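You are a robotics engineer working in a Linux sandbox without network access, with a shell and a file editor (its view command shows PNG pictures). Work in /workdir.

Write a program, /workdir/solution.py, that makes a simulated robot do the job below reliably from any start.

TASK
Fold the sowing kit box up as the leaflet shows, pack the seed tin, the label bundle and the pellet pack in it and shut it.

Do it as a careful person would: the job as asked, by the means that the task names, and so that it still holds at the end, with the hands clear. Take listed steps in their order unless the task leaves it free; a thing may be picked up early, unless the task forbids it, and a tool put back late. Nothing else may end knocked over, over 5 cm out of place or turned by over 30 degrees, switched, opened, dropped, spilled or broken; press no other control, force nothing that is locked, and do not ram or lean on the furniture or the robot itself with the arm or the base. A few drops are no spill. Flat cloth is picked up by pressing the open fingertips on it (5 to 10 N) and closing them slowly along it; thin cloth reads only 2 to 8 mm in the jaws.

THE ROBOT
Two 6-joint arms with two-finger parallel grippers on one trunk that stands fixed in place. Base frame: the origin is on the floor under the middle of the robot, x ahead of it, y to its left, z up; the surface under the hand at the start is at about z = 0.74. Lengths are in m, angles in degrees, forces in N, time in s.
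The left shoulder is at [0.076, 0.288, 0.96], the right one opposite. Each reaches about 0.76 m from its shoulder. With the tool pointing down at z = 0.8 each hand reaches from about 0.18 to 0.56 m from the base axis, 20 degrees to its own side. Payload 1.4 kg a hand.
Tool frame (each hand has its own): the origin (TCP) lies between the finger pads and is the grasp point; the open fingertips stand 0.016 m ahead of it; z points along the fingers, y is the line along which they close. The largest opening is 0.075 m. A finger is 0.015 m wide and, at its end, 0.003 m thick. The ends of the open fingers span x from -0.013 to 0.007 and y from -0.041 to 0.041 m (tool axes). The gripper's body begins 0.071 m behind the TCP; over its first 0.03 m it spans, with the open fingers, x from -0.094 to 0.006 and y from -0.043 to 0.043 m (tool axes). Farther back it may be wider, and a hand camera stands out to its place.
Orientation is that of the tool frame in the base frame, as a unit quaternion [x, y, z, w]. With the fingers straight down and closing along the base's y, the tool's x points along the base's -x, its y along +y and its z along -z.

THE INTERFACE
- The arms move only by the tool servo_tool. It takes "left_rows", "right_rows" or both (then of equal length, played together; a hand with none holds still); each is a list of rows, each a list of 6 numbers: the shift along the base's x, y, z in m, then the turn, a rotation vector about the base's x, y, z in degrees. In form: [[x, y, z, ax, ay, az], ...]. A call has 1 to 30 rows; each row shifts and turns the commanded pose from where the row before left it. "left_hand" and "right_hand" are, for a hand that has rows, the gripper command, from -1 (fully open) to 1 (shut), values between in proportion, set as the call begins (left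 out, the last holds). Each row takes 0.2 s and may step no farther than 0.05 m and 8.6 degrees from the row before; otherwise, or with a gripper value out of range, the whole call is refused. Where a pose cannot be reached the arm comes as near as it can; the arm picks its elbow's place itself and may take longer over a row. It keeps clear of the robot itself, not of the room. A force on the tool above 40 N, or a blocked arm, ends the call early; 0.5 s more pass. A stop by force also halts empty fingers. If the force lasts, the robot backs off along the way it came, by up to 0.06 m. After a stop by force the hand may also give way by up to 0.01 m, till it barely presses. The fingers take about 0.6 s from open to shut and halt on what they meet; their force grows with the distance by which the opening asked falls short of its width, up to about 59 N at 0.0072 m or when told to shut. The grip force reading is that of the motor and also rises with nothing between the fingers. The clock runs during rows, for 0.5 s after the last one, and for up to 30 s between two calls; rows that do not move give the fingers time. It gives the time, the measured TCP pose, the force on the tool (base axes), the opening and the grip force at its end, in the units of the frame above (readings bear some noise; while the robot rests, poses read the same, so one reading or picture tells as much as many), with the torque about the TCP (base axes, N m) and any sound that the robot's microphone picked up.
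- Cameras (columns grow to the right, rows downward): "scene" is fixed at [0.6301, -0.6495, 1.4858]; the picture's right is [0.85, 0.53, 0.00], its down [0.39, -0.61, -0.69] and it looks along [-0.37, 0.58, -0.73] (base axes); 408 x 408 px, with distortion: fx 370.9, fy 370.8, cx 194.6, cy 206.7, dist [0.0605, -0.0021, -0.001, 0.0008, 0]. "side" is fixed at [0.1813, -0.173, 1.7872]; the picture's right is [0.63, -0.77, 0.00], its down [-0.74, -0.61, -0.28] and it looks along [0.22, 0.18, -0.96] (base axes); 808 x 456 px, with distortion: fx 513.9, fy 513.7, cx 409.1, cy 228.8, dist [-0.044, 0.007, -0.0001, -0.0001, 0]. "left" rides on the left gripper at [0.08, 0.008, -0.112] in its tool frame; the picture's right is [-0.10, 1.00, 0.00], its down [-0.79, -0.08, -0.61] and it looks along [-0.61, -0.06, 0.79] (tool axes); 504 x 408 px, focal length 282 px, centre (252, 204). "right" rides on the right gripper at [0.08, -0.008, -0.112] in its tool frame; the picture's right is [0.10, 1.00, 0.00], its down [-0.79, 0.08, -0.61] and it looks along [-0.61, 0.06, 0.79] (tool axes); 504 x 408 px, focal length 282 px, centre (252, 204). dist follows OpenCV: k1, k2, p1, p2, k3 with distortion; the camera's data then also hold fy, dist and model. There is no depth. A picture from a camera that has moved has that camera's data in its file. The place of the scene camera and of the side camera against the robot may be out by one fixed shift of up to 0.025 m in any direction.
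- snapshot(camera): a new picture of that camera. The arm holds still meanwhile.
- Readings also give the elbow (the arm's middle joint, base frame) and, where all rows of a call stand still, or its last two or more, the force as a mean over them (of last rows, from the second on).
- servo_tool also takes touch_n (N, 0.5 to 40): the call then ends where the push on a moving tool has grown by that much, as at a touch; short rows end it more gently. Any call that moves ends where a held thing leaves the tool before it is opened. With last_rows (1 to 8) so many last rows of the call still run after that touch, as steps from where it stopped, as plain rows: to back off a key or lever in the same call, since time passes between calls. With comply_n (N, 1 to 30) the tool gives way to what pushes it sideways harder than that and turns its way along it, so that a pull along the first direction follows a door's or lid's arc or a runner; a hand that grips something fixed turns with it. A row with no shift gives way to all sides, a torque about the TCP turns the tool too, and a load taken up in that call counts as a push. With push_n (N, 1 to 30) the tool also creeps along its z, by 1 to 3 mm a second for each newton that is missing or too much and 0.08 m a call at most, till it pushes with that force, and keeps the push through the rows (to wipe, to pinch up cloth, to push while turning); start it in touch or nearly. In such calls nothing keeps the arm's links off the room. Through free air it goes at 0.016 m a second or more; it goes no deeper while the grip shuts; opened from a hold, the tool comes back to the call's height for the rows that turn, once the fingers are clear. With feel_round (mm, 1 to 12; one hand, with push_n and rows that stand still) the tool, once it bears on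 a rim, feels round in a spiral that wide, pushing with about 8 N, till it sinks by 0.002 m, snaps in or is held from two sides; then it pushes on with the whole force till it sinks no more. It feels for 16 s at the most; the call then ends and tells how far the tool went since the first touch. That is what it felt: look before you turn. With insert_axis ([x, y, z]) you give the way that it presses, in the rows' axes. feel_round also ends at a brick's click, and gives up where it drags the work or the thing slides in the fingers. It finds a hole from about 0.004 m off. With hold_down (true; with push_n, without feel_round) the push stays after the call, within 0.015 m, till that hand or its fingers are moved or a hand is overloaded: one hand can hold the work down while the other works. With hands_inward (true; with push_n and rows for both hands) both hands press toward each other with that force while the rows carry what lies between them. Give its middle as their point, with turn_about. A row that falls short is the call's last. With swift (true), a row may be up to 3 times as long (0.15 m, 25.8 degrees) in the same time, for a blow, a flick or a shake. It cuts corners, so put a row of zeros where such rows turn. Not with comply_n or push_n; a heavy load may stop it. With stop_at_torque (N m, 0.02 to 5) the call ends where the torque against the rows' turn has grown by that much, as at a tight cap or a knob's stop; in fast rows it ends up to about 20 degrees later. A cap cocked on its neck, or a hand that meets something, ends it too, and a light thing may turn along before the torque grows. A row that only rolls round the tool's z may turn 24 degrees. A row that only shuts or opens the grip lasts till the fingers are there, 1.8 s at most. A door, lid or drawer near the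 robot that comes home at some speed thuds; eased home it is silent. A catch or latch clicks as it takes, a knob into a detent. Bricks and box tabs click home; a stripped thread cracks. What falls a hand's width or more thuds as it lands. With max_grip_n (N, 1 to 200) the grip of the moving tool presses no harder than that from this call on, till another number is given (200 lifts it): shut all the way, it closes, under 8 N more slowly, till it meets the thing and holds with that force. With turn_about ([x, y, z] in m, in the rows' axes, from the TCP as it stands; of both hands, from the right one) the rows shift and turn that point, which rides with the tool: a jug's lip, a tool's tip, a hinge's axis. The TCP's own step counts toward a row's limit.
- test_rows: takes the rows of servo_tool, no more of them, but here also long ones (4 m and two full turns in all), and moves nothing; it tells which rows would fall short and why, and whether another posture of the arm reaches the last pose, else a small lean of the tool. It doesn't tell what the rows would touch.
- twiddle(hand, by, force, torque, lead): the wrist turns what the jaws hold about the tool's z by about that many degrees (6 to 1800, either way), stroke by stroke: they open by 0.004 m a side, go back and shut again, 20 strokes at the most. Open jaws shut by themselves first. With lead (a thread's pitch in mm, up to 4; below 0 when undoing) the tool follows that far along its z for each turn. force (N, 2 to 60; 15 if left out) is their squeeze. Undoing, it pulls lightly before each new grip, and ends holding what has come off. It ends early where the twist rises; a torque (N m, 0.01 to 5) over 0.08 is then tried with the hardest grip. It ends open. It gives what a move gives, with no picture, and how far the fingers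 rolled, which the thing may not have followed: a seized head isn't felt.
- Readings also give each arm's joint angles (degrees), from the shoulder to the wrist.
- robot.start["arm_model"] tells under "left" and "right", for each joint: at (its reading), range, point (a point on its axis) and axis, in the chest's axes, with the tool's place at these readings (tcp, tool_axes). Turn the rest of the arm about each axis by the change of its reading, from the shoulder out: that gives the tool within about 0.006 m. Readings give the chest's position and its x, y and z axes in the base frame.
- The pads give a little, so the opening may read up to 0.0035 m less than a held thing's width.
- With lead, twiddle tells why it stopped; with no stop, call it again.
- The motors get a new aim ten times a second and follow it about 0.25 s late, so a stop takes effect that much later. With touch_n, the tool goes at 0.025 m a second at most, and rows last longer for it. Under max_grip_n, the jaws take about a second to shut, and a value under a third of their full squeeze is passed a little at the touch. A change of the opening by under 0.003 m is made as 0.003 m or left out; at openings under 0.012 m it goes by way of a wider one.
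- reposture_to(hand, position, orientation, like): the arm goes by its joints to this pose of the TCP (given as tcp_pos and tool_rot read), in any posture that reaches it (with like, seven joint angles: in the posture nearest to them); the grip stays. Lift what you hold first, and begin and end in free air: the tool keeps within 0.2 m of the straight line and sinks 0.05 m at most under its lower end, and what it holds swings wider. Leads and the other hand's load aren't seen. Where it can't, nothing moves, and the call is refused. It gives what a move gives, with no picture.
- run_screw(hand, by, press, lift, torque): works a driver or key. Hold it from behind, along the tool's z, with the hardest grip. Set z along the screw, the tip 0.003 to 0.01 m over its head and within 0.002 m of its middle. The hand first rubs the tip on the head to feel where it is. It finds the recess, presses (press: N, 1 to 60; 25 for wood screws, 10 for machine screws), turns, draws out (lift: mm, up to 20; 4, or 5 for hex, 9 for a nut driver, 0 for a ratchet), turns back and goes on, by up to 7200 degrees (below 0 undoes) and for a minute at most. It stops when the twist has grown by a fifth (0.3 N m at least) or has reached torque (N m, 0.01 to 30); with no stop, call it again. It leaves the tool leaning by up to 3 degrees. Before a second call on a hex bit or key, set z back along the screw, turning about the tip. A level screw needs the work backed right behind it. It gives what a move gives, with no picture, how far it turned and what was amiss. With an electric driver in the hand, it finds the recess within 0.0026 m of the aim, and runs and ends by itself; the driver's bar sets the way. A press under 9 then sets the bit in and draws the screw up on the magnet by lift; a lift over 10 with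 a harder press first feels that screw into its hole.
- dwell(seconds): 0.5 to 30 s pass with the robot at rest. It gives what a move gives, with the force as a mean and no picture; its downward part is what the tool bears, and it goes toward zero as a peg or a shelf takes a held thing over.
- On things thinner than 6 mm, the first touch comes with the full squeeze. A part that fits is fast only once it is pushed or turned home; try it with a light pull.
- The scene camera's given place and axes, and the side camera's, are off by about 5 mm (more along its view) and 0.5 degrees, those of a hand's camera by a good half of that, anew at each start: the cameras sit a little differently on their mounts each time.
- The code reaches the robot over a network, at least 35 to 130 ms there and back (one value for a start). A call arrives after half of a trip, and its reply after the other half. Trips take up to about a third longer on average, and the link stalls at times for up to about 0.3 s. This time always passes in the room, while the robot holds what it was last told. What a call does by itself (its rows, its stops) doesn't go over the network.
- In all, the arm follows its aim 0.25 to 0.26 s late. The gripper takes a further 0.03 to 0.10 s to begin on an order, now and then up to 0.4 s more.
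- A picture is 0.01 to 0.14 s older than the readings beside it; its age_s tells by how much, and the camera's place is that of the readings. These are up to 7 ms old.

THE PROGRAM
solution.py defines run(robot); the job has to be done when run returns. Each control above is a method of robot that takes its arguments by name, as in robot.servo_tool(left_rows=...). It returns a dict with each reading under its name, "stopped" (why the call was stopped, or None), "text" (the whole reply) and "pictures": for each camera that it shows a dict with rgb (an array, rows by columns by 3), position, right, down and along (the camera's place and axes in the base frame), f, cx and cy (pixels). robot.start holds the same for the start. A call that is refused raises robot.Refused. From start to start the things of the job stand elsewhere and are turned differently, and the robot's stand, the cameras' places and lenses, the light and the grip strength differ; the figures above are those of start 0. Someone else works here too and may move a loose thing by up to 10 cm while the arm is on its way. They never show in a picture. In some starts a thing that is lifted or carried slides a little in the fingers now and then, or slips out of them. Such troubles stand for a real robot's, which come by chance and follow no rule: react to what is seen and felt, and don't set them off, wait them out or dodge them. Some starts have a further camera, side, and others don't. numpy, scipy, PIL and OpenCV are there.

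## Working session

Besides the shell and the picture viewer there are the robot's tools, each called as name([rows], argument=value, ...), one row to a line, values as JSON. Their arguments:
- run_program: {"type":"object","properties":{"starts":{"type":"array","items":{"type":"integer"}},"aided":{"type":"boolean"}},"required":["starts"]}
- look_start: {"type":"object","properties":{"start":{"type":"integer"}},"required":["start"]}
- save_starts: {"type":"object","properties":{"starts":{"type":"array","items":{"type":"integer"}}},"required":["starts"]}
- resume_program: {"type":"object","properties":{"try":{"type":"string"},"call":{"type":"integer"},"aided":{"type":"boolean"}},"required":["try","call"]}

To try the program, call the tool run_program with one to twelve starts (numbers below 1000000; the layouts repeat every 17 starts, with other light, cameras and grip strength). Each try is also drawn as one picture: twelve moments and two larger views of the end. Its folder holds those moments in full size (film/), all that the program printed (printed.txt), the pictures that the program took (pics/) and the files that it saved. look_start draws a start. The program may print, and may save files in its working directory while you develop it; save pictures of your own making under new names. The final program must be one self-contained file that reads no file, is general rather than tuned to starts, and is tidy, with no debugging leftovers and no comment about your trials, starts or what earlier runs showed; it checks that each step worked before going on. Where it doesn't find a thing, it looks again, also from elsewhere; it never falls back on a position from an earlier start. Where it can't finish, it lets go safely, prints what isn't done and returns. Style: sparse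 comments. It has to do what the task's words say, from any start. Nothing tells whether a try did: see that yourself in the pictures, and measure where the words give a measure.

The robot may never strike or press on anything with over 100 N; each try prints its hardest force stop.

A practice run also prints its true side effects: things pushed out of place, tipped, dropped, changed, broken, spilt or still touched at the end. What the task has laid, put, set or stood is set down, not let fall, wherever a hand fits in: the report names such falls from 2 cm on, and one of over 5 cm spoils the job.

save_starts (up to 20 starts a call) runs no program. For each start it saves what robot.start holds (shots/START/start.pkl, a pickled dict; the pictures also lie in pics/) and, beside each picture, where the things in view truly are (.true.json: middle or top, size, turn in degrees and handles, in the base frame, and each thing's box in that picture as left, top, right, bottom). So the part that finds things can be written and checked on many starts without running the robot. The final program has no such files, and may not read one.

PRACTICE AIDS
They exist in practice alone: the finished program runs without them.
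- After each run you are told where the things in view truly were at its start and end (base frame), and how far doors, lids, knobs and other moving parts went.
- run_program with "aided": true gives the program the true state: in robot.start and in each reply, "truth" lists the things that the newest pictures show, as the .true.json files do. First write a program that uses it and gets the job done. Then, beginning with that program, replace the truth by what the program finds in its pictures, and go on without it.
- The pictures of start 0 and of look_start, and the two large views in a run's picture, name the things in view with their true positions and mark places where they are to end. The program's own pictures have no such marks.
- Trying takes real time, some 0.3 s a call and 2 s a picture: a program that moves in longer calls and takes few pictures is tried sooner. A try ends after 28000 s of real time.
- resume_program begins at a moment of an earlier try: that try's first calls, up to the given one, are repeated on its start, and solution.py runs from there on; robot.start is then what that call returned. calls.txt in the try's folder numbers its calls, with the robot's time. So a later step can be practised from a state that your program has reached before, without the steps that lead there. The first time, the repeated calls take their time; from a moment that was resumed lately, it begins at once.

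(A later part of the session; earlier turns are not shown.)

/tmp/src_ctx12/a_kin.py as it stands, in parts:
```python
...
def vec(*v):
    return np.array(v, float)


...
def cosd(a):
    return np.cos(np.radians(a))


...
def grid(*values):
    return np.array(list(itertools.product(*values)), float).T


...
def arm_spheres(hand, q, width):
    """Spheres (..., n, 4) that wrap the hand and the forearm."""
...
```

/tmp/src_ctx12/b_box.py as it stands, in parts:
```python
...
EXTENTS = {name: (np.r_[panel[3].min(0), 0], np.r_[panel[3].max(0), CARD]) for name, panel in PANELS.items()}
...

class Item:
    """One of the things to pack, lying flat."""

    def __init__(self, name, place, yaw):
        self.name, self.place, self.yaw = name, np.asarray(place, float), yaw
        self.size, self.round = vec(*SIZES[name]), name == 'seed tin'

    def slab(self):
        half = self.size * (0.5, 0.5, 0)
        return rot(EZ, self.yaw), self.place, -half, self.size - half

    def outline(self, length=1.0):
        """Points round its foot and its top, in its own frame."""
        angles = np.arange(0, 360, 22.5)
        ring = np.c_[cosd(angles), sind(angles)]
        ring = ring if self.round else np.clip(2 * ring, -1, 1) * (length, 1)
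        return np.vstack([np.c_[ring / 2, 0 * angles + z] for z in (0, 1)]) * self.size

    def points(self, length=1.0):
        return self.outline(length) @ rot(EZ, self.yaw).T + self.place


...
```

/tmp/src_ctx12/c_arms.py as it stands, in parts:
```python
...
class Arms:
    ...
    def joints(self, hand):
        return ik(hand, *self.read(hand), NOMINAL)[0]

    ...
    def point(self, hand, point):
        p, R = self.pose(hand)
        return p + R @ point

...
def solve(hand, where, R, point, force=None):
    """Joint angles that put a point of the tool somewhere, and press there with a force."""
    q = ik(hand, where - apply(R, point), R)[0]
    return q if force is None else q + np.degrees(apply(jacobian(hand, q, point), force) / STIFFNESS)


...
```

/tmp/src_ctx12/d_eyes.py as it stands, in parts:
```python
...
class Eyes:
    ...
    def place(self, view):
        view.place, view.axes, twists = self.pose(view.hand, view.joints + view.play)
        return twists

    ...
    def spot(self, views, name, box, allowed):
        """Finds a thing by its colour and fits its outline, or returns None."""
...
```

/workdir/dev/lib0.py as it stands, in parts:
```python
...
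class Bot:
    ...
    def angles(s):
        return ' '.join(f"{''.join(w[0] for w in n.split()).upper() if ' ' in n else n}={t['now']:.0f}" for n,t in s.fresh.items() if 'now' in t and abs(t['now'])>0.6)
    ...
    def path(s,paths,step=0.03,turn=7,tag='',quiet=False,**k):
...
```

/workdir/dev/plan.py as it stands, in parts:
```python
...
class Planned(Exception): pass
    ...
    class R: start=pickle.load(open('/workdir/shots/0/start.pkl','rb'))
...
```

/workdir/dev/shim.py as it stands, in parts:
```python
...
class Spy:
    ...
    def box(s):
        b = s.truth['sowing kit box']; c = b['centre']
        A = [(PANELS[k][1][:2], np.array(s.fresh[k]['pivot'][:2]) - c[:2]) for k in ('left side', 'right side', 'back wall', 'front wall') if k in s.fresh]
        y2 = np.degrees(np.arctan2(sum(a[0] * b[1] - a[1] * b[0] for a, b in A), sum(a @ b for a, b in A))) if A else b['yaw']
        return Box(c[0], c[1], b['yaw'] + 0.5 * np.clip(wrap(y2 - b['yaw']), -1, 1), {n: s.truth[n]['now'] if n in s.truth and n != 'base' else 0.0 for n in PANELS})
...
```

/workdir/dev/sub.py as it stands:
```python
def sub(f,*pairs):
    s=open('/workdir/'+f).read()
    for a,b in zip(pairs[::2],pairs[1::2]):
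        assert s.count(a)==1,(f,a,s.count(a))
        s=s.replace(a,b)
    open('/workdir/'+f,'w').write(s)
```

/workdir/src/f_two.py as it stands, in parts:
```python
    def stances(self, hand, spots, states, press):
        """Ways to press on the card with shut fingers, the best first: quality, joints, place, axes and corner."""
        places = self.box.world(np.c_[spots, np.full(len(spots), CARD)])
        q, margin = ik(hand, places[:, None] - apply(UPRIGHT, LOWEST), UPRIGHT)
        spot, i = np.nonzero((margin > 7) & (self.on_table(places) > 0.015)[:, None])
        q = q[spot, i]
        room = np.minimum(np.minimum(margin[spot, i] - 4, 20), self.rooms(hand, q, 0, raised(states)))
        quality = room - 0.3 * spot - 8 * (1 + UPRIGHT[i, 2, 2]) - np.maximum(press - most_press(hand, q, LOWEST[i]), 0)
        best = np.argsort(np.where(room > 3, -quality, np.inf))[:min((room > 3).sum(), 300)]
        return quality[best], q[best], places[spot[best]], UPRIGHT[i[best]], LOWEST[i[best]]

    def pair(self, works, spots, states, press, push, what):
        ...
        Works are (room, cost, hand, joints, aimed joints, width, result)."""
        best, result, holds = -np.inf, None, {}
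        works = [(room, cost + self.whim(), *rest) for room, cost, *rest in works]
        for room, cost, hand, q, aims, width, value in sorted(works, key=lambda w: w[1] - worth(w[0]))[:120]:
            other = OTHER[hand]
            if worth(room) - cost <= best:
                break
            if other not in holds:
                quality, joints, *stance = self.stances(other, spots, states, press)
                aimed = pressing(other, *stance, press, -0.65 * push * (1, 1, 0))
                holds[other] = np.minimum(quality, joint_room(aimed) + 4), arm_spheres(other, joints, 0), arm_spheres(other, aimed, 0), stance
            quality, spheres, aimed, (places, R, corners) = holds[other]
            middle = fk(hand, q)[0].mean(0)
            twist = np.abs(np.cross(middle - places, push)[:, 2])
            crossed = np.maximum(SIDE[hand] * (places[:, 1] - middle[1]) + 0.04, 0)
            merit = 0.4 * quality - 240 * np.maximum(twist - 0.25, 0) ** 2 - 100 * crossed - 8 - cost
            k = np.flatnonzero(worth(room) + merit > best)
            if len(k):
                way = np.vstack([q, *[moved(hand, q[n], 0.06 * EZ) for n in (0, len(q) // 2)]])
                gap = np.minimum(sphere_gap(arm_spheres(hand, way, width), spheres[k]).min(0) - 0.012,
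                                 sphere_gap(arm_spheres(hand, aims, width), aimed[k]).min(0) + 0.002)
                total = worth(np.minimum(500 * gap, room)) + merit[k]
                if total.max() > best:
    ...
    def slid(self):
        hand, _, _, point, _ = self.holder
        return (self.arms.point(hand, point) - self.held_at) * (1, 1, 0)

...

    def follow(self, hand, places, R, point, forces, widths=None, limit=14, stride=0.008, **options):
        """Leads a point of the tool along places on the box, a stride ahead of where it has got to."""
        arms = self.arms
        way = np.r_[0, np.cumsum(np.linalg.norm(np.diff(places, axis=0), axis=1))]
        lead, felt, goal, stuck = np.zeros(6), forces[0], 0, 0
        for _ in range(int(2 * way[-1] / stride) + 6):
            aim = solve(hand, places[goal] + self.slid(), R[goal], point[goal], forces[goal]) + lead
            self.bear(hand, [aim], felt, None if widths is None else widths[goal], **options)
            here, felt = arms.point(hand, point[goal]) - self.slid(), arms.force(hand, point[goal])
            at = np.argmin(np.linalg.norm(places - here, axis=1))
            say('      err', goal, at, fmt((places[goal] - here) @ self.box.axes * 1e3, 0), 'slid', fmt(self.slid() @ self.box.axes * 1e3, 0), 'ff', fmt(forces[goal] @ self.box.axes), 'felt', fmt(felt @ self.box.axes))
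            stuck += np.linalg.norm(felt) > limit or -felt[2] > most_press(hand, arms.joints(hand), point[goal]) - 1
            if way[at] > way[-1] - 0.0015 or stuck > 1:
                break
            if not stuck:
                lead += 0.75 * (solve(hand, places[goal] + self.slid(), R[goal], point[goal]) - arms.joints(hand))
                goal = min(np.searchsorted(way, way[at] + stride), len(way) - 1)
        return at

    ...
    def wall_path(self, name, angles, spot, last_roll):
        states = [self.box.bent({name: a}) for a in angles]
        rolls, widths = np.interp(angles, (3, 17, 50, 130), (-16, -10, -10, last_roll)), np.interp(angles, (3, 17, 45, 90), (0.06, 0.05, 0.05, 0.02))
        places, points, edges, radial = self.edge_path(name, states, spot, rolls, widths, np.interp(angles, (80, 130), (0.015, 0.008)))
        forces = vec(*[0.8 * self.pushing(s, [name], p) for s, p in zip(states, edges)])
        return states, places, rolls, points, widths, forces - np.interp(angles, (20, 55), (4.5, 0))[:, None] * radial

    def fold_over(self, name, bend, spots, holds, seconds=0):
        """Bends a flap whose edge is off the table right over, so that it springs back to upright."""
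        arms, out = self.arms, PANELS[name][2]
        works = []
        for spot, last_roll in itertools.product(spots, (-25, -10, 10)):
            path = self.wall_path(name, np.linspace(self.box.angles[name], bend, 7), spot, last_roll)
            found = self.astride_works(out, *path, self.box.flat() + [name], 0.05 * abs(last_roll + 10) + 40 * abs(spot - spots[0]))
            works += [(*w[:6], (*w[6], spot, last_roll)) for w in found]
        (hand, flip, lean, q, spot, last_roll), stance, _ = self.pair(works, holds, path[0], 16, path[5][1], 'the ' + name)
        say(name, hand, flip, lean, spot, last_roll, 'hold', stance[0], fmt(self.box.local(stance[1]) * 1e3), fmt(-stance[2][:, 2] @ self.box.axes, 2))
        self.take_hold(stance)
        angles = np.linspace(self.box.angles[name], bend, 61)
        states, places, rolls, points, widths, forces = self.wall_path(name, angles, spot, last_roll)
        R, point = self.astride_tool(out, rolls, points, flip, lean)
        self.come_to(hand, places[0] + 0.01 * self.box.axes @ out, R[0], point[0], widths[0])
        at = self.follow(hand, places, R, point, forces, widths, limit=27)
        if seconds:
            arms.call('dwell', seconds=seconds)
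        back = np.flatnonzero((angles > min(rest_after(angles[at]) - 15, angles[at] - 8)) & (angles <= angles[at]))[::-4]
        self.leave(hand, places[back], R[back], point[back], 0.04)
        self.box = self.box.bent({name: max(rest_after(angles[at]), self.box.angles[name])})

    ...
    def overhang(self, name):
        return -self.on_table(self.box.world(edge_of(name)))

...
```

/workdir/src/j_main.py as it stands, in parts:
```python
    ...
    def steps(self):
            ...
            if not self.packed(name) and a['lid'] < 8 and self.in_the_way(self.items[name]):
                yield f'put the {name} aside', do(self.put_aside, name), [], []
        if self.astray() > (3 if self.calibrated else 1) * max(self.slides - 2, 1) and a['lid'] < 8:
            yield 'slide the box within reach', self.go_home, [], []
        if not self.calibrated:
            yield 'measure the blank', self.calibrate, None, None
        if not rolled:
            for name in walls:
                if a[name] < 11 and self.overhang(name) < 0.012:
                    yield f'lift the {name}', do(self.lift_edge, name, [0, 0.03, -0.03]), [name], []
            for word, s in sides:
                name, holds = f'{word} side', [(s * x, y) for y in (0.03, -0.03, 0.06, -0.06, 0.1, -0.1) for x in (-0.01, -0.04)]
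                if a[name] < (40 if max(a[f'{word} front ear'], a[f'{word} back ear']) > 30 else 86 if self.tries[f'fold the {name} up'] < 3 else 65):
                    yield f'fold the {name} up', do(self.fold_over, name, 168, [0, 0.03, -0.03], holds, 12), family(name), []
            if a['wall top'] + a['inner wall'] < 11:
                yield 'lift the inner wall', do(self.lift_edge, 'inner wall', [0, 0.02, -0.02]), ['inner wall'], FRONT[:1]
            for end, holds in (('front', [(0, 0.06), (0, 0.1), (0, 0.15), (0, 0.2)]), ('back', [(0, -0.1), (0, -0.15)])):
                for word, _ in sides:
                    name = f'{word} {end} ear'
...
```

```bash
cd /workdir && W=120 ./seg 077_start0 849 860; grep -A3 -E '^83[5-9]|^840' runs/077_start0/calls.txt | cut -c1-200 | head -12; n=$(grep -n 'STEP lift the left lid wing' runs/077_start7/out.txt | head -1 | cut -d: -f1); tail -n +$n runs/077_start7/out.txt | grep -E '^[^# ]|^  [a-z]|OOR|out of reach|stopped' | sed -E 's/FW=90.? WT=[0-9]+.? IW=[0-9]+.?//; s/[LR](S|FE|BE)=[0-9]+\??(\([-+0-9]*\))? //g' | cut -c1-230
```

```text
#849 L[-76 480 245] w0 f[0 0 -1]
#850 R[71 -218 87] w75 f[-2 -2 0]
#851 R[71 -218 87] w75 f[1 1 -2]
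HOVER #852 t1463 cpu0.0 box 372 -99 -8.1 err -0.7 2.4 -0.1 FW=90 WT=78 IW=101 BW=36 L=33? LF=61 LS=91 LFE=90 LBE=86 LLW=
#853 R[71 -222 32] w75 f[0 0 -1]
#854 R[71 -221 31] w75 f[1 0 0]
#855 R[71 -221 5] w75 f[1 0 1]
#856 R[71 -221 5] w75 f[1 0 -1]
#857 R[69 -222 4] w44 f[1 0 0]
#858 R[69 -222 4] w44 f[0 0 -1]
  held 44.0
#859 R[37 -48 68] w44 f[2 2 0]
#860 R[30 -7 68] w44 f[2 2 1]
835 1434.6 s servo_tool
836 1435.8 s servo_tool
837 1436.7 s servo_tool
838 1437.5 s servo_tool
839 1443.3 s servo_tool
840 1444.2 s servo_tool
841 1445.1 s servo_tool
842 1445.9 s servo_tool
843 1448.1 s servo_tool
STEP lift the left lid wing 1
lift left lid wing left -1 -7 42 [-74.0 211.0 3.0]
  closed 39.6 20 asked 35.7
  shut 38.4 11
  rolled 36.3 12
LOOK #561 t947 cpu0.5 box 385 -61 0.6 err 1.2 -1.3 0.5 LLW=18 ed tin[5 -11] t pack[4 -12]2
STEP lift the right lid wing 1
lift right lid wing left 1 0 48 [74.0 211.0 3.0]
  closed 36.3 3 asked 35.7
  shut 36.0 15
  rolled 0.0 0
LOOK #580 t982 cpu0.5 box 388 -58 -2.2 err -1.1 -1.3 -0.3 LLW=18 bundle[-3 6]1 t pack[4 -12]2
STEP lift the right lid wing 2
lift right lid wing left -1 0 48 [74.0 211.0 3.0]
  closed 37.5 15 asked 35.7
  shut 37.2 14
  rolled 0.0 40
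LOOK #598 t1020 cpu0.5 box 391 -56 -4.3 err -1.7 -1.8 -0.3 LLW=18 RLW=3 bundle[-3 5]2 t pack[4 -12]2
STEP lift the right lid wing 3
lift right lid wing left -1 0 48 [74.0 186.0 3.0]
  closed 37.8 14 asked 35.6
  shut 37.8 13
  rolled 36.0 11
LOOK #617 t1058 cpu0.4 box 394 -55 -5.1 err -1.7 -0.9 -0.3 LLW=18 RLW=21 bundle[-4 6]1 t pack[4 -12]2
STEP lift the lid flap 1
lift lid flap left 1 0 48 [-20.0 264.6 3.0]
  closed 39.3 12 asked 37.5
  shut 39.3 13
  rolled 36.0 12
LOOK #633 t1088 cpu0.5 box 395 -53 -5.0 err -1.0 -1.7 -0.1 LF=21 LLW=18 RLW=21 ed tin[-0 -9] t pack[4 -12]2
STEP fold the left lid wing in 1
left lid wing left 1 -10 0.013 -25 hold right [0.0 110.0 3.0] [-0.17 -0.20 0.97]
LOOK #667 t1140 cpu0.5 box 395 -54 -7.3 err 1.3 -1.8 -0.3 LF=21 LLW=102(-7) RLW=21 ed tin[3 -11] t pack[2 -9]-2
STEP fold the right lid wing in 1
right lid wing left -1 20 -0.013 -10 hold right [-0.0 135.0 3.0] [-0.31 -0.40 0.87]
#673 L[122 206 82] w50 f[0 0 -1] LLW=101 left hand out of reach, approached as far as the arm can: row 23 (row 23: joint 4 at its end (1 is at the shoulder); short by 0.01 m and 4.0 degrees
TROUBLE an arm fell short of its way
LOOK #684 t1180 cpu0.4 box 392 -55 -7.4 err -2.4 -2.5 -0.4 LF=21 LLW=101 RLW=21(-2) ed tin[-2 -6] bundle[-5 5]2 t pack[2 -9]-2
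STEP fold the right lid wing in 2
right lid wing left -1 10 -0.013 -10 hold right [0.0 135.0 3.0] [-0.30 -0.40 0.87]
#691 L[116 202 76] w50 f[2 -1 0]  left hand out of reach, approached as far as the arm can: row 23 (row 23: joint 4 at its end (1 is at the shoulder); short by 0.013 m and 4.0 degree
TROUBLE an arm fell short of its way
LOOK #702 t1221 cpu0.4 box 391 -58 -7.4 err -1.7 -2.6 -0.4 LF=21 LLW=101 RLW=21(-2) ed tin[-2 -7] bundle[-5 5]1 t pack[2 -9]-2
STEP fold the right lid wing in 3
right lid wing left -1 20 -0.013 -10 hold right [0.0 135.0 3.0] [-0.31 -0.40 0.87]
#708 L[117 202 86] w50 f[0 0 -1]  left hand out of reach, approached as far as the arm can: row 22 (row 22: joint 4 at its end (1 is at the shoulder); short by 0.006 m and 2.0 degree
LOOK #740 t1277 cpu0.5 box 394 -58 -6.6 err -1.3 -1.8 -0.6 LF=21 LLW=101 RLW=103 t pack[11 -15]-82
STEP fold the lid flap in 1
lid flap left 1 0 0 -25 hold right [0.0 110.0 3.0] [-0.16 -0.20 0.97]
LOOK #763 t1313 cpu0.5 box 398 -58 -6.3 err 3.4 -1.7 -0.3 LF=58(-3) LLW=101 RLW=103 ed tin[5 -11] t pack[2 -7]-1
STEP lift the lid 1
lid 16.5 left 1 20 hold right [-0.0 -15.0 3.0] [0.00 0.00 1.00]
jaws 0.0027
LOOK #789 t1353 cpu1.0 box 395 -58 -6.0 err 0.5 -1.6 0.0 BW=3 L=18 LF=57 LLW=101 RLW=103
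STEP fold the back wall up 1
lid 6.9 left [-0.20 0.74 0.64] [-0.98 -0.09 -0.20] hold right [-0.0 -30.0 3.0] [-0.50 -0.05 0.87]
#809 L[-9 133 4] w0 f[1 0 -0] R[8 -23 7] w0 f[-2 1 -0] BW=9 L=47 box 391 -73 -10.2 tilt2 stopped in row 2 (left hand): the force on the tool passed its limit at 40 N (the readings are from after the stop); the
TROUBLE stopped in row 2 (left hand): the force on the tool passed its limit at 40 N (the readings are from after the stop); the commanded pose is now the measured one
LOOK #819 t1402 cpu1.0 box 387 -117 -7.9 err 1.1 -1.5 0.0  BW=3 L=27 LF=57(+5) LLW=101 RLW=103
STEP fold the back wall up 2
lid 5.0 left [-0.38 0.66 0.64] [-0.87 -0.50 0.00] hold right [-0.0 -30.0 3.0] [-0.50 -0.07 0.87]
LOOK #856 t1453 cpu1.0 box 385 -124 -7.7 err 2.3 0.9 -0.6 BW=8(-5) L=28 LF=57 LLW=101 RLW=103
STEP fold the back wall up 3
lid 5.8 left [-0.20 0.74 0.64] [-0.98 -0.09 -0.20] hold right [0.0 -30.0 3.0] [-0.50 -0.07 0.87]
LOOK #893 t1504 cpu0.9 box 384 -131 -9.7 err 2.4 -0.4 0.5 BW=8 L=30(-3) LF=57(+5) LLW=101 RLW=103 bundle[6 3]8
STOPPED
```

```bash
cd /workdir && cat src/a_kin.py
```

```text
import collections
import contextlib
import functools
import itertools
import re

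import cv2
import numpy as np
from scipy.spatial import ConvexHull
from scipy.spatial.distance import cdist
from scipy.spatial.transform import Rotation as Rot

HANDS = ('left', 'right')
SIDE = {'left': 1, 'right': -1}
OTHER = {'left': 'right', 'right': 'left'}
EX, EY, EZ = np.eye(3)
DOWN = np.diag([-1.0, 1.0, -1.0])
TABLE = 0.74
TIP = 0.016
WIDE = 0.075
WRIST = np.array([0.044, 0.0, 0.1663])
LIMITS = np.array([[-148, 148], [-88, 118], [2, 175], [-88, 88], [-88, 88], [-118, 118]])
STIFFNESS = np.array([80.0, 80.0, 80.0, 10.0, 10.0, 10.0])

# An arm's build: the place and axes of its shoulder, and what its joints truly are where they read zero.
NOMINAL = {hand: (np.array([0.06, 0.3 * SIDE[hand], 0.96]), np.eye(3), np.zeros(6)) for hand in HANDS}
MEASURED = dict(NOMINAL)


def vec(*v):
    return np.array(v, float)


def unit(v):
    v = np.asarray(v, float)
    return v / np.linalg.norm(v, axis=-1, keepdims=True)


def sind(a):
    return np.sin(np.radians(a))


def cosd(a):
    return np.cos(np.radians(a))


def wrap(a, period=360):
    return (a + period / 2) % period - period / 2


def grid(*values):
    return np.array(list(itertools.product(*values)), float).T


def rot(axis, deg):
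    x, y, z = axis
    k = np.array([[0, -z, y], [z, 0, -x], [-y, x, 0]], float)
    a = np.asarray(deg, float)[..., None, None]
    return np.eye(3) + sind(a) * k + (1 - cosd(a)) * (k @ k)


def rotvec(R):
    return Rot.from_matrix(R).as_rotvec(degrees=True)


def apply(R, v):
    return (R @ np.asarray(v, float)[..., None])[..., 0]


def shoulder(hand):
    return MEASURED[hand][0]


def chain(hand, q, builds=MEASURED):
    """Tool position and axes, joint points and joint axes for joint readings q (..., 6)."""
    p, R, zeros = builds[hand]
    q = q + zeros
    p = np.broadcast_to(p, q.shape[:-1] + (3,))
    points, axes = [], []
    links = ((EZ, 0, (0.02, 0, 0)), (EY, 0, (0, 0, 0.264)), (EY, -90, (0.245, 0, 0.06)),
             (EY, -90, (0, 0, -0.074)), (EX, 0, (0, 0, 0)), (EZ, 0, DOWN @ WRIST))
    for i, (axis, zero, link) in enumerate(links):
        R = R @ rot(axis, q[..., i] + zero)
        points.append(p)
        axes.append(R @ axis)
        p = p + R @ np.array(link, float)
    return p, R @ DOWN, np.stack(points, -2), np.stack(axes, -2)


def fk(hand, q, builds=MEASURED):
    return chain(hand, q, builds)[:2]


def ik(hand, p, R, builds=MEASURED):
    """Joint readings for a tool pose, and how far (degrees) they stay from their limits."""
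    origin, axes, zeros = builds[hand]
    w = (p - R @ WRIST - origin) @ axes
    turn = np.degrees(np.arctan2(w[..., 1], w[..., 0]))
    M = rot(EZ, -turn) @ axes.T @ R @ DOWN
    pitch = np.degrees(np.arctan2(M[..., 0, 2], M[..., 2, 2]))
    lean = np.degrees(np.arcsin(np.clip(-M[..., 1, 2], -1, 1)))
    roll = np.degrees(np.arctan2(M[..., 1, 0], M[..., 1, 1]))
    r = np.hypot(w[..., 0], w[..., 1]) - 0.02 + 0.074 * sind(pitch)
    z = w[..., 2] + 0.074 * cosd(pitch)
    upper, fore, d = 0.264, np.hypot(0.245, 0.06), np.hypot(r, z)
    bend = np.arccos(np.clip((d * d - upper ** 2 - fore ** 2) / (2 * upper * fore), -1, 1))
    lift = np.degrees(np.arctan2(r, z) - np.arctan2(fore * np.sin(bend), upper + fore * np.cos(bend)))
    elbow = np.degrees(bend + np.arctan2(0.06, 0.245))
    q = np.stack([turn, lift, elbow, pitch + 180 - lift - elbow, lean, roll], -1) - zeros
    return q, np.minimum(joint_room(q), (upper + fore - d) * 500)


def joint_room(q):
    return np.minimum(q - LIMITS[:, 0], LIMITS[:, 1] - q).min(-1)


def jacobian(hand, q, point):
    """How a point of the tool moves with each joint, (..., 6, 3)."""
    p, R, points, axes = chain(hand, q)
    return np.cross(axes, (p + apply(R, point))[..., None, :] - points)


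def hand_spheres(hand, width):
    rows = [(-0.044, 0, -0.10, 0.032), (-0.044, 0, -0.135, 0.032), (-0.044, 0, -0.166, 0.035),
            (-0.078, 0, -0.092, 0.022), (0.085, 0.008 * SIDE[hand], -0.118, 0.026), (0.03, 0, -0.125, 0.012)]
    for s in (-1, 1):
        y = s * width / 2
        rows += [(0.001, y + s * 0.002, 0.010, 0.007), (-0.005, y + s * 0.005, -0.008, 0.013),
                 (-0.008, y + s * 0.012, -0.038, 0.018), (-0.035, y + s * 0.012, -0.042, 0.02),
                 (-0.015, s * 0.03, -0.072, 0.022), (-0.06, s * 0.03, -0.072, 0.022)]
    return np.array(rows)


def arm_spheres(hand, q, width):
    """Spheres (..., n, 4) that wrap the hand and the forearm."""
    p, R, joints, axes = chain(hand, q)
    s = hand_spheres(hand, width)
    t = vec(0, 0.2, 0.4, 0.6, 0.8, 1)[:, None]
    centres = np.concatenate([p[..., None, :] + s[:, :3] @ np.swapaxes(R, -1, -2),
                              joints[..., 4:5, :] + 0.068 * axes[..., 4:5, :],
                              joints[..., 3:4, :] * (1 - t) + joints[..., 2:3, :] * t], -2)
    radii = np.r_[s[:, 3], 0.043, 0.05, [0.04] * 5]
    return np.concatenate([centres, np.broadcast_to(radii[:, None], centres.shape[:-1] + (1,))], -1)


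def sphere_gap(a, b):
    """The gap between each set of spheres in a (..., n, 4) and each in b (..., m, 4)."""
    first, second = a.reshape(-1, 4), b.reshape(-1, 4)
    gaps = cdist(first[:, :3], second[:, :3]) - first[:, 3:]
    gaps = gaps.reshape(-1, a.shape[-2], len(second)).min(1) - second[:, 3]
    return gaps.reshape(a.shape[:-2] + b.shape[:-1]).min(-1)


def trunk_gap(spheres):
    s = spheres[..., :-3, :]
    front = np.where(s[..., 2] - s[..., 3] < 0.87, 0.16, 0.125)
    return (s[..., 0] - s[..., 3] - front).min(-1)


def finger_points(width, levels=25):
    """Points on the fingers' edges (tool frame); the first lies midway between their tips."""
    rows = [(0.0015, 0, TIP)]
    for z in np.linspace(TIP, -0.058, levels):
        back = max(-0.004 - 0.9 * (TIP - z), -0.056)
        thick = np.interp(z, (-0.058, -0.04, -0.02, 0, TIP), (0.03, 0.024, 0.015, 0.008, 0.003))
        for x in np.linspace(back, 0.007, 2 + int(-back / 0.012)):
            rows += [(x, s * (width / 2 + t), z) for s in (-1, 1) for t in (0, thick)]
    return np.array(rows)


@functools.lru_cache(maxsize=None)
def hand_points(hand, width):
    """Points on the surface of the fingers, the rail, the motor and the camera (tool frame)."""
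    rows = list(finger_points(width, 11)[1:])
    rows += itertools.product(np.linspace(-0.08, 0.008, 6), np.linspace(-0.048, 0.048, 7), (-0.062, -0.088))
    rows += itertools.product((-0.094,), (-0.018, 0, 0.018), (-0.075, -0.093, -0.112))
    eye = vec(0.088, 0.008 * SIDE[hand], -0.122)
    rows += [eye + rot(EY, -38) @ d for d in itertools.product((-0.021, 0, 0.021), (-0.021, 0.021), (-0.012, 0.012))]
    rows += [(x, 0, -0.125) for x in (0.01, 0.03, 0.05)]
    return np.array(rows)
```

```bash
cd /workdir && for s in 10 13; do echo == $s; grep -E '^[^# ]|^  [a-z]|stopped' runs/077_start$s/out.txt | cut -c1-200 | tail -n 32; done
```

```text
== 10
SURVEY #23 t58 cpu4.2 box 457 175 2.8 err 1.5 -0.4 0.5  ed tin[2 -1] bundle[-1 6]0 t pack[2 -0]2
  leaflet [0.770 0.079] [0.823 0.507] near 0.318 right -0.394 home [0.418 -0.040 0.000] rig [-0.0 0.2 -0.3 -3.5 1.0 -3.1 -17.4 -4.1 0.8] [-0.9 -0.1 0.0 -2.0 2.4 1.5 -8.5 -1.9 -2.6]
STEP put the pellet pack aside 1
carry pellet pack right [-0.24 -0.10 0.97] to [460 -300 740] 0
HOVER #26 t63 cpu0.0 box 457 175 2.8 err 1.5 -0.4 0.7  ed tin[2 -1] bundle[-1 6]0 t pack[4 -0]0
  held 44.1
LOOK #43 t92 cpu0.2 box 458 173 2.7 err 1.8 -1.8 0.5  ed tin[6 -4] bundle[-1 6]0 t pack[4 -6]5
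STEP slide the box within reach 1
shift 70.8 [-20 -107 -1] left [2 264 3] [-0.00 -0.00 1.00] right [4 -141 3] [-0.18 -0.18 0.97]
LOOK #61 t136 cpu0.2 box 435 53 1.3 err 1.9 -0.9 0.3  bundle[-2 7]-2 t pack[4 -6]5
STEP slide the box within reach 2
shift 71.1 [-17 -93 -1] left [2 262 3] [-0.00 -0.00 1.00] right [3 -143 3] [-0.00 -0.00 1.00]
LOOK #78 t168 cpu0.2 box 416 -48 0.2 err 2.2 -1.3 0.3  bundle[-2 7]-2
STEP measure the blank 1
CALIBRATE #98 t218 cpu1.0 box 416 -49 0.1 err 1.9 -1.8 0.3  ed tin[5 1] bundle[-2 7]-2 t pack[4 -3]0
  rig [0.1 0.1 -0.2 -3.5 1.0 -3.2 -17.0 -4.3 1.2 -0.1 -0.4 2.1 3.0 1.0 -0.4 0.0 0.0] [-0.9 0.1 0.0 -2.0 2.4 1.6 -8.6 -1.9 -1.0 -0.2 -0.7 -1.0 0.0 0.2 -0.3 -0.1 0.1]
STEP lift the right side 1
lift right side right 1 0 55 [78.5 -30.0 3.0]
  closed 45.6 10 asked 43.8
  shut 45.6 10
  rolled 28.1 0
LOOK #114 t251 cpu0.5 box 414 -49 -0.3 err -0.1 -1.4 -0.1 RS=23
STEP fold the left side up 1
left side right 1 0 0 -25 hold left [40.0 60.0 3.0] [-0.00 0.67 0.74]
LOOK #142 t310 cpu1.1 box 417 -49 1.0 err 1.1 -0.4 0.2 LS=0(-4) LBE=0(+3) RS=23
STEP fold the left side up 2
left side right 1 0 0 -25 hold left [40.0 60.0 3.0] [0.01 0.67 0.74]
LOOK #168 t366 cpu1.1 box 420 -52 2.6 err 1.6 0.3 0.5 LS=0(-3) LBE=0(+5) RS=23
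STEP fold the left side up 3
left side right 1 0 -0.03 -25 hold left [40.0 30.0 3.0] [0.03 0.67 0.74]
LOOK #194 t424 cpu1.0 box 422 -53 3.6 err 2.1 -0.2 0.3 LS=0(-4) LBE=0(+3) RS=22
STOPPED
== 13
shift 71.1 [-21 -90 -9] left [-1 261 3] [-0.00 -0.00 1.00] right [8 -144 3] [-0.00 -0.00 1.00]
LOOK #80 t154 cpu0.2 box 417 -44 0.2 err 2.4 0.4 0.2  bundle[-5 -4]-3
STEP measure the blank 1
CALIBRATE #100 t201 cpu1.1 box 417 -45 0.1 err 2.1 -0.6 0.1  ed tin[5 -3] bundle[-5 -4]-3 t pack[4 0]0
  rig [1.0 0.6 0.1 -4.3 -1.7 0.9 -17.3 0.5 4.2 0.2 -0.6 -2.1 -0.6 0.8 -0.0 0.1 0.1] [-0.8 0.3 -0.4 -0.2 1.4 1.1 -3.7 1.3 -2.3 -0.2 -0.7 2.4 -1.4 -1.5 -0.1 0.5 0.2]
STEP lift the right side 1
lift right side right 1 0 55 [78.5 -30.0 3.0]
#107 R[109 -29 7] w44 f[-2 -1 -0] FW=1 RS=1 box 416 -44 0.0 stopped in row 5 (right hand): the force on the tool passed its limit at 40 N (the readings are from after the stop); the
TROUBLE stopped in row 5 (right hand): the force on the tool passed its limit at 40 N (the readings are from after the stop); the commanded pose is now the measured one
LOOK #115 t230 cpu0.4 box 415 -44 -0.1 err 0.3 -0.4 0.0 
STEP lift the right side 2
lift right side right 1 0 55 [78.5 -30.0 3.0]
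  closed 46.4 14 asked 43.8
  shut 46.4 14
  rolled 9.6 0
LOOK #134 t266 cpu0.4 box 413 -48 -0.9 err -0.1 -0.5 0.0 RS=6
STEP lift the right side 3
lift right side right 1 -7 48 [78.5 -30.0 3.0]
  closed 45.2 12 asked 43.5
  shut 45.2 13
  rolled 43.2 10
LOOK #152 t303 cpu0.5 box 413 -47 -0.9 err 0.5 -0.3 -0.0 RS=24(-3)
STEP fold the left side up 1
left side right 1 10 0 -25 hold left [40.0 60.0 3.0] [-0.01 0.50 0.87]
LOOK #182 t360 cpu1.0 box 415 -47 -0.3 err 1.4 -0.1 -0.2 LS=1(-4) LBE=0(+3) RS=24
STEP fold the left side up 2
left side right 1 10 0 -25 hold left [40.0 60.0 3.0] [-0.00 0.50 0.87]
LOOK #209 t416 cpu1.1 box 418 -49 1.0 err 1.9 0.5 0.0 LS=1(-3) LBE=0(+4) RS=24
STEP fold the left side up 3
left side right 1 0 0 -25 hold left [40.0 60.0 3.0] [0.01 0.67 0.74]
LOOK #237 t473 cpu1.1 box 419 -50 2.2 err 0.2 0.5 0.1 LS=0(-7) LFE=0 LBE=0(+4) RS=24
STOPPED
```

```bash
cd /workdir && W=210 ./seg 077_start10 115 140; ./seg 077_start13 101 108 | cut -c1-140; cat dev/rec.py; head -50 shots/10/pics/*left*.true.json | tr -d ' \n' | cut -c1-600; ls shots
```

```text
#115 R[-45 -336 248] w0 f[0 0 -1]  box 414 -48 -0.3
#116 L[42 52 77] w0 f[3 0 0]
#117 L[45 53 17] w0 f[-2 1 0]
#118 L[41 54 8] w0 f[3 -2 -5]
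#119 L[41 56 5] w0 f[0 -1 -16]
#120 R[-108 -1 62] w60 f[1 1 0]
#121 R[-107 0 5] w60 f[0 -1 0]
#122 R[-108 -2 2] w60 f[0 -1 0]
#123 L[39 56 5] w0 f[-2 0 -14] R[-94 1 5] w60 f[5 -1 0]  box 414 -48 -0.2 | err 0 5 [-7 -3 -3] slid [-2 0 0] ff [4.5 0 0.4] felt [3.6 0.2 -0.9]
#124 L[39 56 5] w0 f[-2 -2 -16] R[-98 1 7] w51 f[5 1 2] LS=8 box 415 -49 0.2 | err 9 8 [-2 -1 3] ff [4.4 0 0.4] felt [2.7 0.1 2.0]
#125 L[40 56 5] w0 f[-1 0 -15] R[-99 1 13] w51 f[2 0 2] LS=9 box 415 -49 0.8 | err 12 10 [2 0 4] ff [3.6 0 0.5] felt [2.2 0.1 3.5]
#126 L[39 56 5] w0 f[-1 -1 -16] R[-84 3 29] w50 f[-1 0 1] LS=0 box 416 -49 0.8 | err 14 20 [-11 -3 -7] slid [0 -1 0] ff [3.1 0 0.7] felt [0.8 0 0.2]
#127 L[40 56 5] w0 f[0 -2 -17] R[-78 2 38] w36 f[-1 0 0] | err 24 26 [-5 -2 -3] slid [0 -1 0] ff [2.9 0 1.3] felt [0.1 0.1 0.8]
#128 L[40 56 5] w0 f[0 -1 -16] R[-71 1 40] w23 f[0 -1 1] | err 31 34 [-5 -1 -1] slid [0 -1 0] ff [3.6 0 0.3] felt [0.1 0.3 0.5]
#129 L[40 55 5] w0 f[1 -2 -16] R[-64 0 39] w20 f[0 0 0] | err 39 38 [1 0 2] slid [1 -1 0] ff [3.9 0 -1.2] felt [0.5 0.3 -0.2]
#130 L[40 55 5] w0 f[0 -1 -17] R[-57 1 38] w20 f[-1 0 0] | err 43 42 [2 -1 2] slid [0 -1 0] ff [3.8 0 -2.1] felt [0.2 0 -0.6]
#131 L[40 56 5] w0 f[0 -1 -15] R[-54 -1 36] w20 f[0 0 -1] | err 46 44 [5 1 2] slid [1 -1 0] ff [3.6 0 -2.7] felt [0.8 -0.1 -1.1]
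#132 L[40 56 5] w0 f[0 -1 -16] R[-51 0 33] w20 f[0 -1 0] | err 48 47 [5 0 3] slid [0 -1 0] ff [3.4 0 -3.1] felt [0.4 -0.3 -0.7]
#133 L[40 56 5] w0 f[0 0 -16] R[-47 -4 25] w20 f[0 -1 1]  box 416 -49 0.7 | err 52 52 [6 4 5] slid [1 0 0] ff [2.9 0 -3.9] felt [0.2 0.2 -0.5]
#134 L[40 56 5] w0 f[1 0 -16] R[-45 -4 14] w20 f[1 1 -1] | err 57 59 [9 4 7] slid [1 0 0] ff [1.9 0 -4.8] felt [-0.1 0.3 -0.3]
#135 L[40 55 5] w0 f[-1 -1 -17] R[-41 -1 11] w20 f[0 1 -1] | err 60 60 [7 0 4] slid [1 -1 0] ff [1.3 0 -5.2] felt [0.7 0.5 -1.2]
#136 dwell
#137 L[40 56 5] w0 f[-1 -1 -17] R[-77 -1 91] w39 f[1 0 0]
#138 L[39 56 71] w0 f[2 -1 0]
#139 L[-118 183 194] w0 f[0 0 -1]
#101 R[114 -29 60] w64 f[0 0 1]
#102 R[114 -28 11] w64 f[2 1 -1]
#103 R[114 -30 8] w64 f[-1 0 -1]
#104 R[114 -30 8] w64 f[0 0 -1]
#105 R[114 -31 4] w64 f[-1 0 -4]
#106 R[113 -32 1] w64 f[1 1 -18]
#107 R[109 -29 7] w44 f[-2 -1 0] FW=1 RS=1 box 416 -44 0.0 stopped in row 5 (right hand): the force on the tool passed its limit at 40 N (th
TROUBLE stopped in row 5 (right hand): the force on the tool passed its limit at 40 N (the readings are from after the stop); the commanded 
#108 L[-47 431 253] w0 f[0 0 0]
import sys;sys.path.insert(0,'/workdir/dev')
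from plan import *
import cv2,json
def records(run):
    f=open(glob.glob(f'/workdir/runs/{run}*/rec.pkl')[0],'rb');out=[]
    try:
        while True: out.append(pickle.load(f))
    except EOFError: return out
def job_of(d,run=None):
    class R: start=pickle.load(open('/workdir/shots/0/start.pkl','rb'))
    j=Job(R());restore(j,d);return j
def views_of(r,j):
    V=[]
    for h,p,w in r['shots']:
        p=dict(p);p['rgb']=cv2.imdecode(np.frombuffer(p['rgb'],'u1'),1)
        v=View(h,p,j.eyes.mounts[h],w,j.eyes.tints.get(h));j.eyes.tints[h]=v.tint;j.eyes.place(v);V.append(v)
    return V
def true_box(r):
    s=Spy.__new__(Spy);s.truth=r['truth'];s.fresh={k:r['truth'][k] for k in r['seen']};return s.box()
def draw(v,box=None,items=(),k=1):
    im=cv2.resize(np.clip(v.rgb,0,255).astype('u1'),None,fx=k,fy=k,interpolation=cv2.INTER_CUBIC)
    if box:
        p,uv,n,o,outer=v.edges(box,PANELS)
        for a,b in zip(uv,outer): cv2.circle(im,tuple((a*k*16-8).astype(int)),12,(255,0,0) if b else (0,255,0),-1,cv2.LINE_AA,4)
    for i in items:
        for sh in (1,0.22)[:1+('bundle' in i.name)]: cv2.polylines(im,[cv2.convexHull((v.project(i.points(sh))*k*16-8).astype('i4'))],True,(255,0,255),1,cv2.LINE_AA,4)
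    return im
def save(ims,cols=3,name='m'):
    ims=list(ims);ims+=[0*ims[0]]*(-len(ims)%cols)
    cv2.imwrite(f'/workdir/pics/{name}.png',np.vstack([np.hstack(ims[i:i+cols]) for i in range(0,len(ims),cols)])[...,::-1])
{"time_s":0.0,"things":[{"name":"sowingkitbox","centre":[0.456,0.175,0.741],"size":[0.163,0.153,0.003],"yaw":2.0,"tilt":0,"foot_top_z":[0.74,0.743],"box":[166,87,298,207]},{"name":"seedtin","centre":[0.634,-0.216,0.75],"size":[0.053,0.053,0.02],"yaw":-161.0,"tilt":0,"foot_top_z":[0.74,0.76],"box":[39,253,74,278]},{"name":"sowingkitboxinside","top":[0.456,0.177,0.743],"size":[0.136,0.116],"yaw":2.0},{"name":"labelbundle","centre":[0.637,0.006,0.749],"size":[0.1,0.02,0.018],"yaw":128.0,"tilt":0,"foot_top_z":[0.74,0.758],"box":[178,234,188,254]},{"name":"pelletpack","centre":[0.499,-0.116,0.75],"
0
1
10
11
12
13
14
15
16
2
3
4
5
6
7
8
9
```

```bash
cd /workdir && cp -r src /tmp/src_ctx13 && python - <<'E'
import sys; sys.path.insert(0,'dev')
from sub import sub
sub('src/a_kin.py', "(2 * upper * fore), -1, 1))", "(2 * upper * fore), -1, cosd(13)))")
sub('src/b_box.py', '''class Item:
''', '''def footing(spot):
    """The mean lever at which the table's friction acts on card that is pressed down at a spot."""
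    low, high = next(e for e in EXTENTS.values() if (e[0][:2] <= spot).all() and (spot <= e[1][:2]).all())
    corners = grid(*zip(low[:2], high[:2])).T
    offsets = np.abs(corners - spot)
    return (1 - offsets / (high - low)[:2]).prod(1) @ np.linalg.norm(offsets, axis=1)


class Item:
''')
sub('src/f_two.py',
'''the best first: quality, joints, place, axes and corner."""''', '''the best first: quality, joints, footing, place, axes and corner."""''',
'''        return quality[best], q[best], places[spot[best]],''', '''        return quality[best], q[best], vec(*map(footing, spots))[spot[best]], places[spot[best]],''',
'''                quality, joints, *stance = self.stances(other, spots, states, press)
''', '''                quality, joints, levers, *stance = self.stances(other, spots, states, press)
''',
'''arm_spheres(other, aimed, 0), stance
            quality, spheres, aimed, (places, R, corners) = holds[other]''', '''arm_spheres(other, aimed, 0), levers, stance
            quality, spheres, aimed, levers, (places, R, corners) = holds[other]''',
'''push)[:, 2])
''', '''push)[:, 2]) * 0.085 / levers
''',
'''limit=14, stride=0.008, **options):
        """Leads a point of the tool along places on the box, a stride ahead of where it has got to."""''',
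'''limit=14, stride=0.008, free=None, **options):
        """Leads a point of the tool along places on the box, a stride ahead of where it has got to.
        Along the free directions it keeps up the force and lets the card decide the place."""''',
'''        lead, felt, goal, stuck = np.zeros(6), forces[0], 0, 0
''', '''        lead, felt, goal, stuck, off = np.zeros(6), forces[0], 0, 0, np.zeros(3)
''',
'''places[goal] + self.slid(), R[goal], point[goal], forces[goal]) + lead''', '''places[goal] + off + self.slid(), R[goal], point[goal], forces[goal]) + lead''',
'''                lead += 0.75 * (solve(hand, places[goal] + self.slid(), R[goal], point[goal]) - arms.joints(hand))''',
'''                if free is not None:
                    off = free[at] * np.clip(free[at] @ (here - places[at]), -0.008, 0.008)
                lead += 0.75 * (solve(hand, places[goal] + off + self.slid(), R[goal], point[goal]) - arms.joints(hand))''',
'''        return states, places, rolls, points, widths, forces - np.interp(angles, (20, 55), (4.5, 0))[:, None] * radial
''', '''        return (states, places, rolls, points, widths, forces - np.interp(angles, (20, 55), (5, 0))[:, None] * radial), radial
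''',
'''            path = self.wall_path(name, np.linspace(self.box.angles[name], bend, 7), spot, last_roll)''', '''            path, _ = self.wall_path(name, np.linspace(self.box.angles[name], bend, 7), spot, last_roll)''',
'''path[0], 16, path[5][1], 'the ' + name)''', '''path[0], 20, path[5][1], 'the ' + name)''',
'''        states, places, rolls, points, widths, forces = self.wall_path(name, angles, spot, last_roll)''', '''        (_, places, rolls, points, widths, forces), radial = self.wall_path(name, angles, spot, last_roll)''',
'''forces, widths, limit=27)''', '''forces, widths, limit=27, free=radial * np.interp(angles, (35, 60), (1, 0))[:, None])''')
sub('src/j_main.py', " < 11 and self.overhang(name) < 0.012:\n                    yield f'lift the {name}', do(self.lift_edge, name, [0, 0.03", " < 11:\n                    yield f'lift the {name}', do(self.lift_edge, name, [0, 0.03",
" < 11 and self.overhang(name) < 0.012:", " < 11:")
E
cat dev/sub.py; n=$(grep -n 'STEP lift the lid 1' runs/077_start8/out.txt | head -1 | cut -d: -f1); tail -n +$((n-1)) runs/077_start8/out.txt | grep -E '^[^# ]|^  [a-z]|stopped' | sed -E 's/FW=9..? WT=[0-9]+.? IW=[0-9]+.?//; s/[LR](S|FE|BE|LW)=[0-9]+\??(\([-+0-9]*\))? //g' | cut -c1-200; cat dev/plan.py
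```

```text
def sub(f,*pairs):
    s=open('/workdir/'+f).read()
    for a,b in zip(pairs[::2],pairs[1::2]):
        assert s.count(a)==1,(f,a,s.count(a))
        s=s.replace(a,b)
    open('/workdir/'+f,'w').write(s)
LOOK #744 t1262 cpu0.5 box 367 -33 -4.4 err 3.4 -1.9 -0.2  LF=62(-3) ed tin[4 -9] bundle[12 -2]-4 t pack[8 -15]5
STEP lift the lid 1
lid 17.6 left 1 10 hold right [-0.0 -15.0 3.0] [0.00 0.00 1.00]
jaws 0.0025
LOOK #773 t1306 cpu1.0 box 365 -32 -4.0 err 1.2 -0.6 0.2 BW=8(-5) L=12(+5) LF=62(-9) bundle[9 -1]2 t pack[5 -5]4
STEP fold the back wall up 1
lid 6.7 left [-0.20 0.74 0.64] [-0.98 -0.09 -0.20] hold right [-0.0 -30.0 3.0] [-0.50 -0.04 0.87]
LOOK #804 t1353 cpu1.0 box 362 -42 -7.1 err 1.2 -2.6 0.0 BW=8(-4) L=30(+2) LF=61 bundle[9 -2]-2 t pack[4 -8]4
STEP fold the back wall up 2
lid 4.2 left [-0.38 0.66 0.64] [-0.91 -0.15 -0.38] hold right [0.0 -30.0 3.0] [-0.50 -0.06 0.87]
LOOK #852 t1415 cpu1.0 box 356 -48 -7.2 err 1.4 -3.2 -0.2 BW=38 L=30 LF=62 bundle[9 -5]-1 t pack[5 -7]-1
STEP pack the seed tin 1
carry seed tin right [-0.00 -0.00 1.00] to [323 -44 743] 23
HOVER #856 t1422 cpu0.0 box 356 -48 -7.2 err 1.4 -3.2 -0.1 BW=38? L=30 LF=62 ed tin[1 -0] bundle[9 -5]-1 t pack[5 -7]-1
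  held 52.2
LOOK #877 t1456 cpu0.3 box 357 -43 -7.2 err 1.6 1.7 -0.2 BW=38? L=30 LF=62 bundle[9 -5]-1
STEP pack the label bundle 1
carry label bundle right [0.26 -0.00 0.97] to [385 -60 743] 83
HOVER #881 t1463 cpu0.1 box 357 -43 -7.2 err 1.6 1.7 -0.1 BW=38? L=30 LF=62 ed tin[2 2] bundle[9 -3]1 t pack[5 1]2
  held 19.9
LOOK #904 t1501 cpu0.3 box 351 -49 -6.5 err -2.0 -2.0 0.3 BW=21?(+17) L=31(-2) LF=60(+2) bundle[-1 8]-4
STEP pack the pellet pack 1
REACH no place in the box for the pellet pack
FAILED pack the pellet pack no way to slide the box
"""Offline planning helpers: exec the sources with a fake robot."""
import glob,pickle,sys,time
import numpy as np
G={'__name__':'sol','MOCK':True,'STATE_BYTES':None}
src=''.join(open(f).read() for f in sorted(glob.glob('/workdir/src/*.py')))+open('/workdir/dev/shim.py').read()
exec(compile(src,'src','exec'),G);globals().update({k:v for k,v in G.items() if not k.startswith('__')})
LOG=[]
G['say']=lambda *a:LOG.append(' '.join(map(str,a)))
class Planned(Exception): pass
def planner(box,leaflet=((0.616,-0.056),(0.530,0.362)),edge=0.15):
    class R: start=pickle.load(open('/workdir/shots/0/start.pkl','rb'))
    job=Job(R());job.box=box;job.leaflet=Leaflet(vec(*leaflet[0],TABLE),vec(*leaflet[1],TABLE))
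    job.table=np.array([[-1,0,edge],[1,0,-1.],[0,1,-1],[0,-1,-1]])
    def stop(*a,**k): raise Planned
    job.take_hold=job.let_go=job.park=stop
    pair=job.pair
    def spy(*a,**k):
        r=pair(*a,**k);LOG.append(f'score {r[2]:.1f}');return r
    job.pair=spy
    return job
def attempt(box,fn,*a,**k):
    LOG.clear();job=planner(box,**k);t=time.time()
    try: getattr(job,fn)(*a)
    except Planned: pass
    except Trouble as e: LOG.append('NO')
    return ' '.join(LOG)+f' ({time.time()-t:.1f}s)'
TRAY=dict(left_side=89,right_side=89,left_front_ear=90,right_front_ear=90,left_back_ear=85,right_back_ear=85,front_wall=90,wall_top=88,inner_wall=92)
def why(box,fn,*a):
    job=planner(box)
    def pair(works,spots,states,press,push,what):
        for w in sorted(works,key=lambda w:w[1]-worth(w[0]))[:8]: print('  work room %.1f cost %.1f'%w[:2],[x for x in w[6] if np.ndim(x)==0])
        for h in HANDS:
            f=job.stances(h,spots,states,press);print('  stances',h,len(f),[(round(x[0],1),fmt(box.local(x[2][1])*1e3,0),fmt(-x[2][2][:,2]@box.axes,2)) for x in f[:3]])
            ws=sorted([w for w in works if w[2]!=h],key=lambda w:w[1]-worth(w[0]))[:4]
            for w in ws:
                if f:
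                    g=sphere_gap(arm_spheres(w[2],w[3],w[5])[:,None],arm_spheres(h,vec(*[x[1] for x in f]),0)[None]);i=np.argmax(g.min(0));print('     gaps',fmt(g[:,i]*1e3,0))
        raise Planned
    job.pair=pair
    try: getattr(job,fn)(*a)
    except Planned: pass
```

```bash
cd /workdir && grep -E '^[^# ]|^  [a-z]|stopped' runs/077_start16/out.txt | grep -vE '^  (closed|shut|rolled|contact)' | sed -E 's/FW=9..? WT=[0-9]+.? IW=[0-9]+.?//; s/[LR](S|BE)=[0-9]+\??(\([-+0-9]*\))? //g' | grep -vE '^(lift|shift|  rig)' | cut -c1-170 | awk 'NR<4 || /STEP|REACH|TROUBLE|MISSING|SEARCH|carry|FAILED|#[78][0-9][0-9]/' | tr '\n' ';' | cut -c1-4200
```

```text
locate 0.94;SURVEY #23 t58 cpu4.2 box 344 129 167.0 err 1.6 1.2 -0.0  ed tin[3 0] bundle[-1 6]-1 t pack[5 -1]0;  leaflet [0.606 -0.068] [0.584 0.359] near 0.174 right -0.498 home [0.385 0.060 180.000] rig [0.1 0.3 -0.0 1.4 -0.4 -1.5 5.5 1.2 -2.3] [0.1 0.2 -0.3 2.3 -1.0 1.4 7.3 2.1;STEP put the seed tin aside 1;carry seed tin right [-0.00 -0.00 1.00] to [460 -340 740] 0;STEP put the label bundle aside 1;carry label bundle right [-0.00 -0.00 1.00] to [340 -320 740] 180;STEP put the pellet pack aside 1;carry pellet pack right [-0.25 -0.06 0.97] to [360 -400 740] 0;STEP slide the box within reach 1;STEP slide the box within reach 2;STEP measure the blank 1;STEP lift the left side 1;STEP lift the right side 1;STEP fold the left side up 1;STEP fold the right side up 1;STEP lift the inner wall 1;LOOK #271 t540 cpu0.4 box 392 65 176.7 err 0.4 2.2 -0.1 IW=19(+2) LFE=-44 LBE=-44 RFE=-44 RBE=-45 bundle[-7 -2]0 t pack[11 10]-69 MISSING seed tin;STEP find the seed tin 1;SEARCH #288 t582 cpu0.4 box 392 65 176.7 err 0.4 2.2 -0.1 IW=19 LFE=-44 LBE=-44 RFE=-44 RBE=-45 bundle[-5 -3]-4 t pack[4 -5]-2 MISSING seed tin;STEP find the seed tin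 2;SEARCH #291 t588 cpu0.1 box 392 65 176.7 err 0.4 2.2 -0.1 IW=19 LFE=-44? LBE=-44 RFE=-44 RBE=-45 bundle[-6 0]-1 t pack[3 -1]1 ed tin[2 1];STEP turn the left front ear in 1;STEP turn the right front ear in 1;STEP turn the right front ear in 2;STEP turn the left back ear in 1;STEP turn the right back ear in 1;STEP fold the front wall up 1;STEP push the left side upright 1;STEP push the right side upright 1;STEP roll the front wall over the ears 1;STEP slide the box within reach 3;STEP lift the left lid wing 1;STEP lift the right lid wing 1;STEP lift the lid flap 1;STEP fold the left lid wing in 1;STEP fold the left lid wing in 2;STEP fold the right lid wing in 1;LOOK #727 t1323 cpu0.6 box 385 54 178.9 err 0.9 2.2 -0.1 LF=21 LFE=90? LLW=103 RFE=90 RLW=103(-7);STEP fold the lid flap in 1;LOOK #749 t1361 cpu0.5 box 383 52 179.1 err -0.7 0.5 0.3  LF=59 LFE=90? LLW=103 RFE=90 RLW=103 bundle[-7 1]2;STEP lift the lid 1;LOOK #774 t1406 cpu1.0 box 384 53 179.0 err -0.3 0.6 -0.2 BW=5(-2) L=16(+2) LF=59 LFE=90? LLW=103 RFE=90 RLW=103 bundle[-9 -1]0;STEP fold the back wall up 1;LOOK #810 t1458 cpu1.0 box 387 67 184.6 err 0.3 3.0 0.5 BW=37(-4) L=26(+4) LF=59(-2) LFE=90? LLW=103 RFE=90 RLW=102 bundle[-7 0]1;STEP pack the seed tin 1;carry seed tin right [-0.22 0.13 0.97] to [421 70 743] 425;REACH no way to carry the seed tin;FAILED pack the seed tin no way to slide the box;
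```

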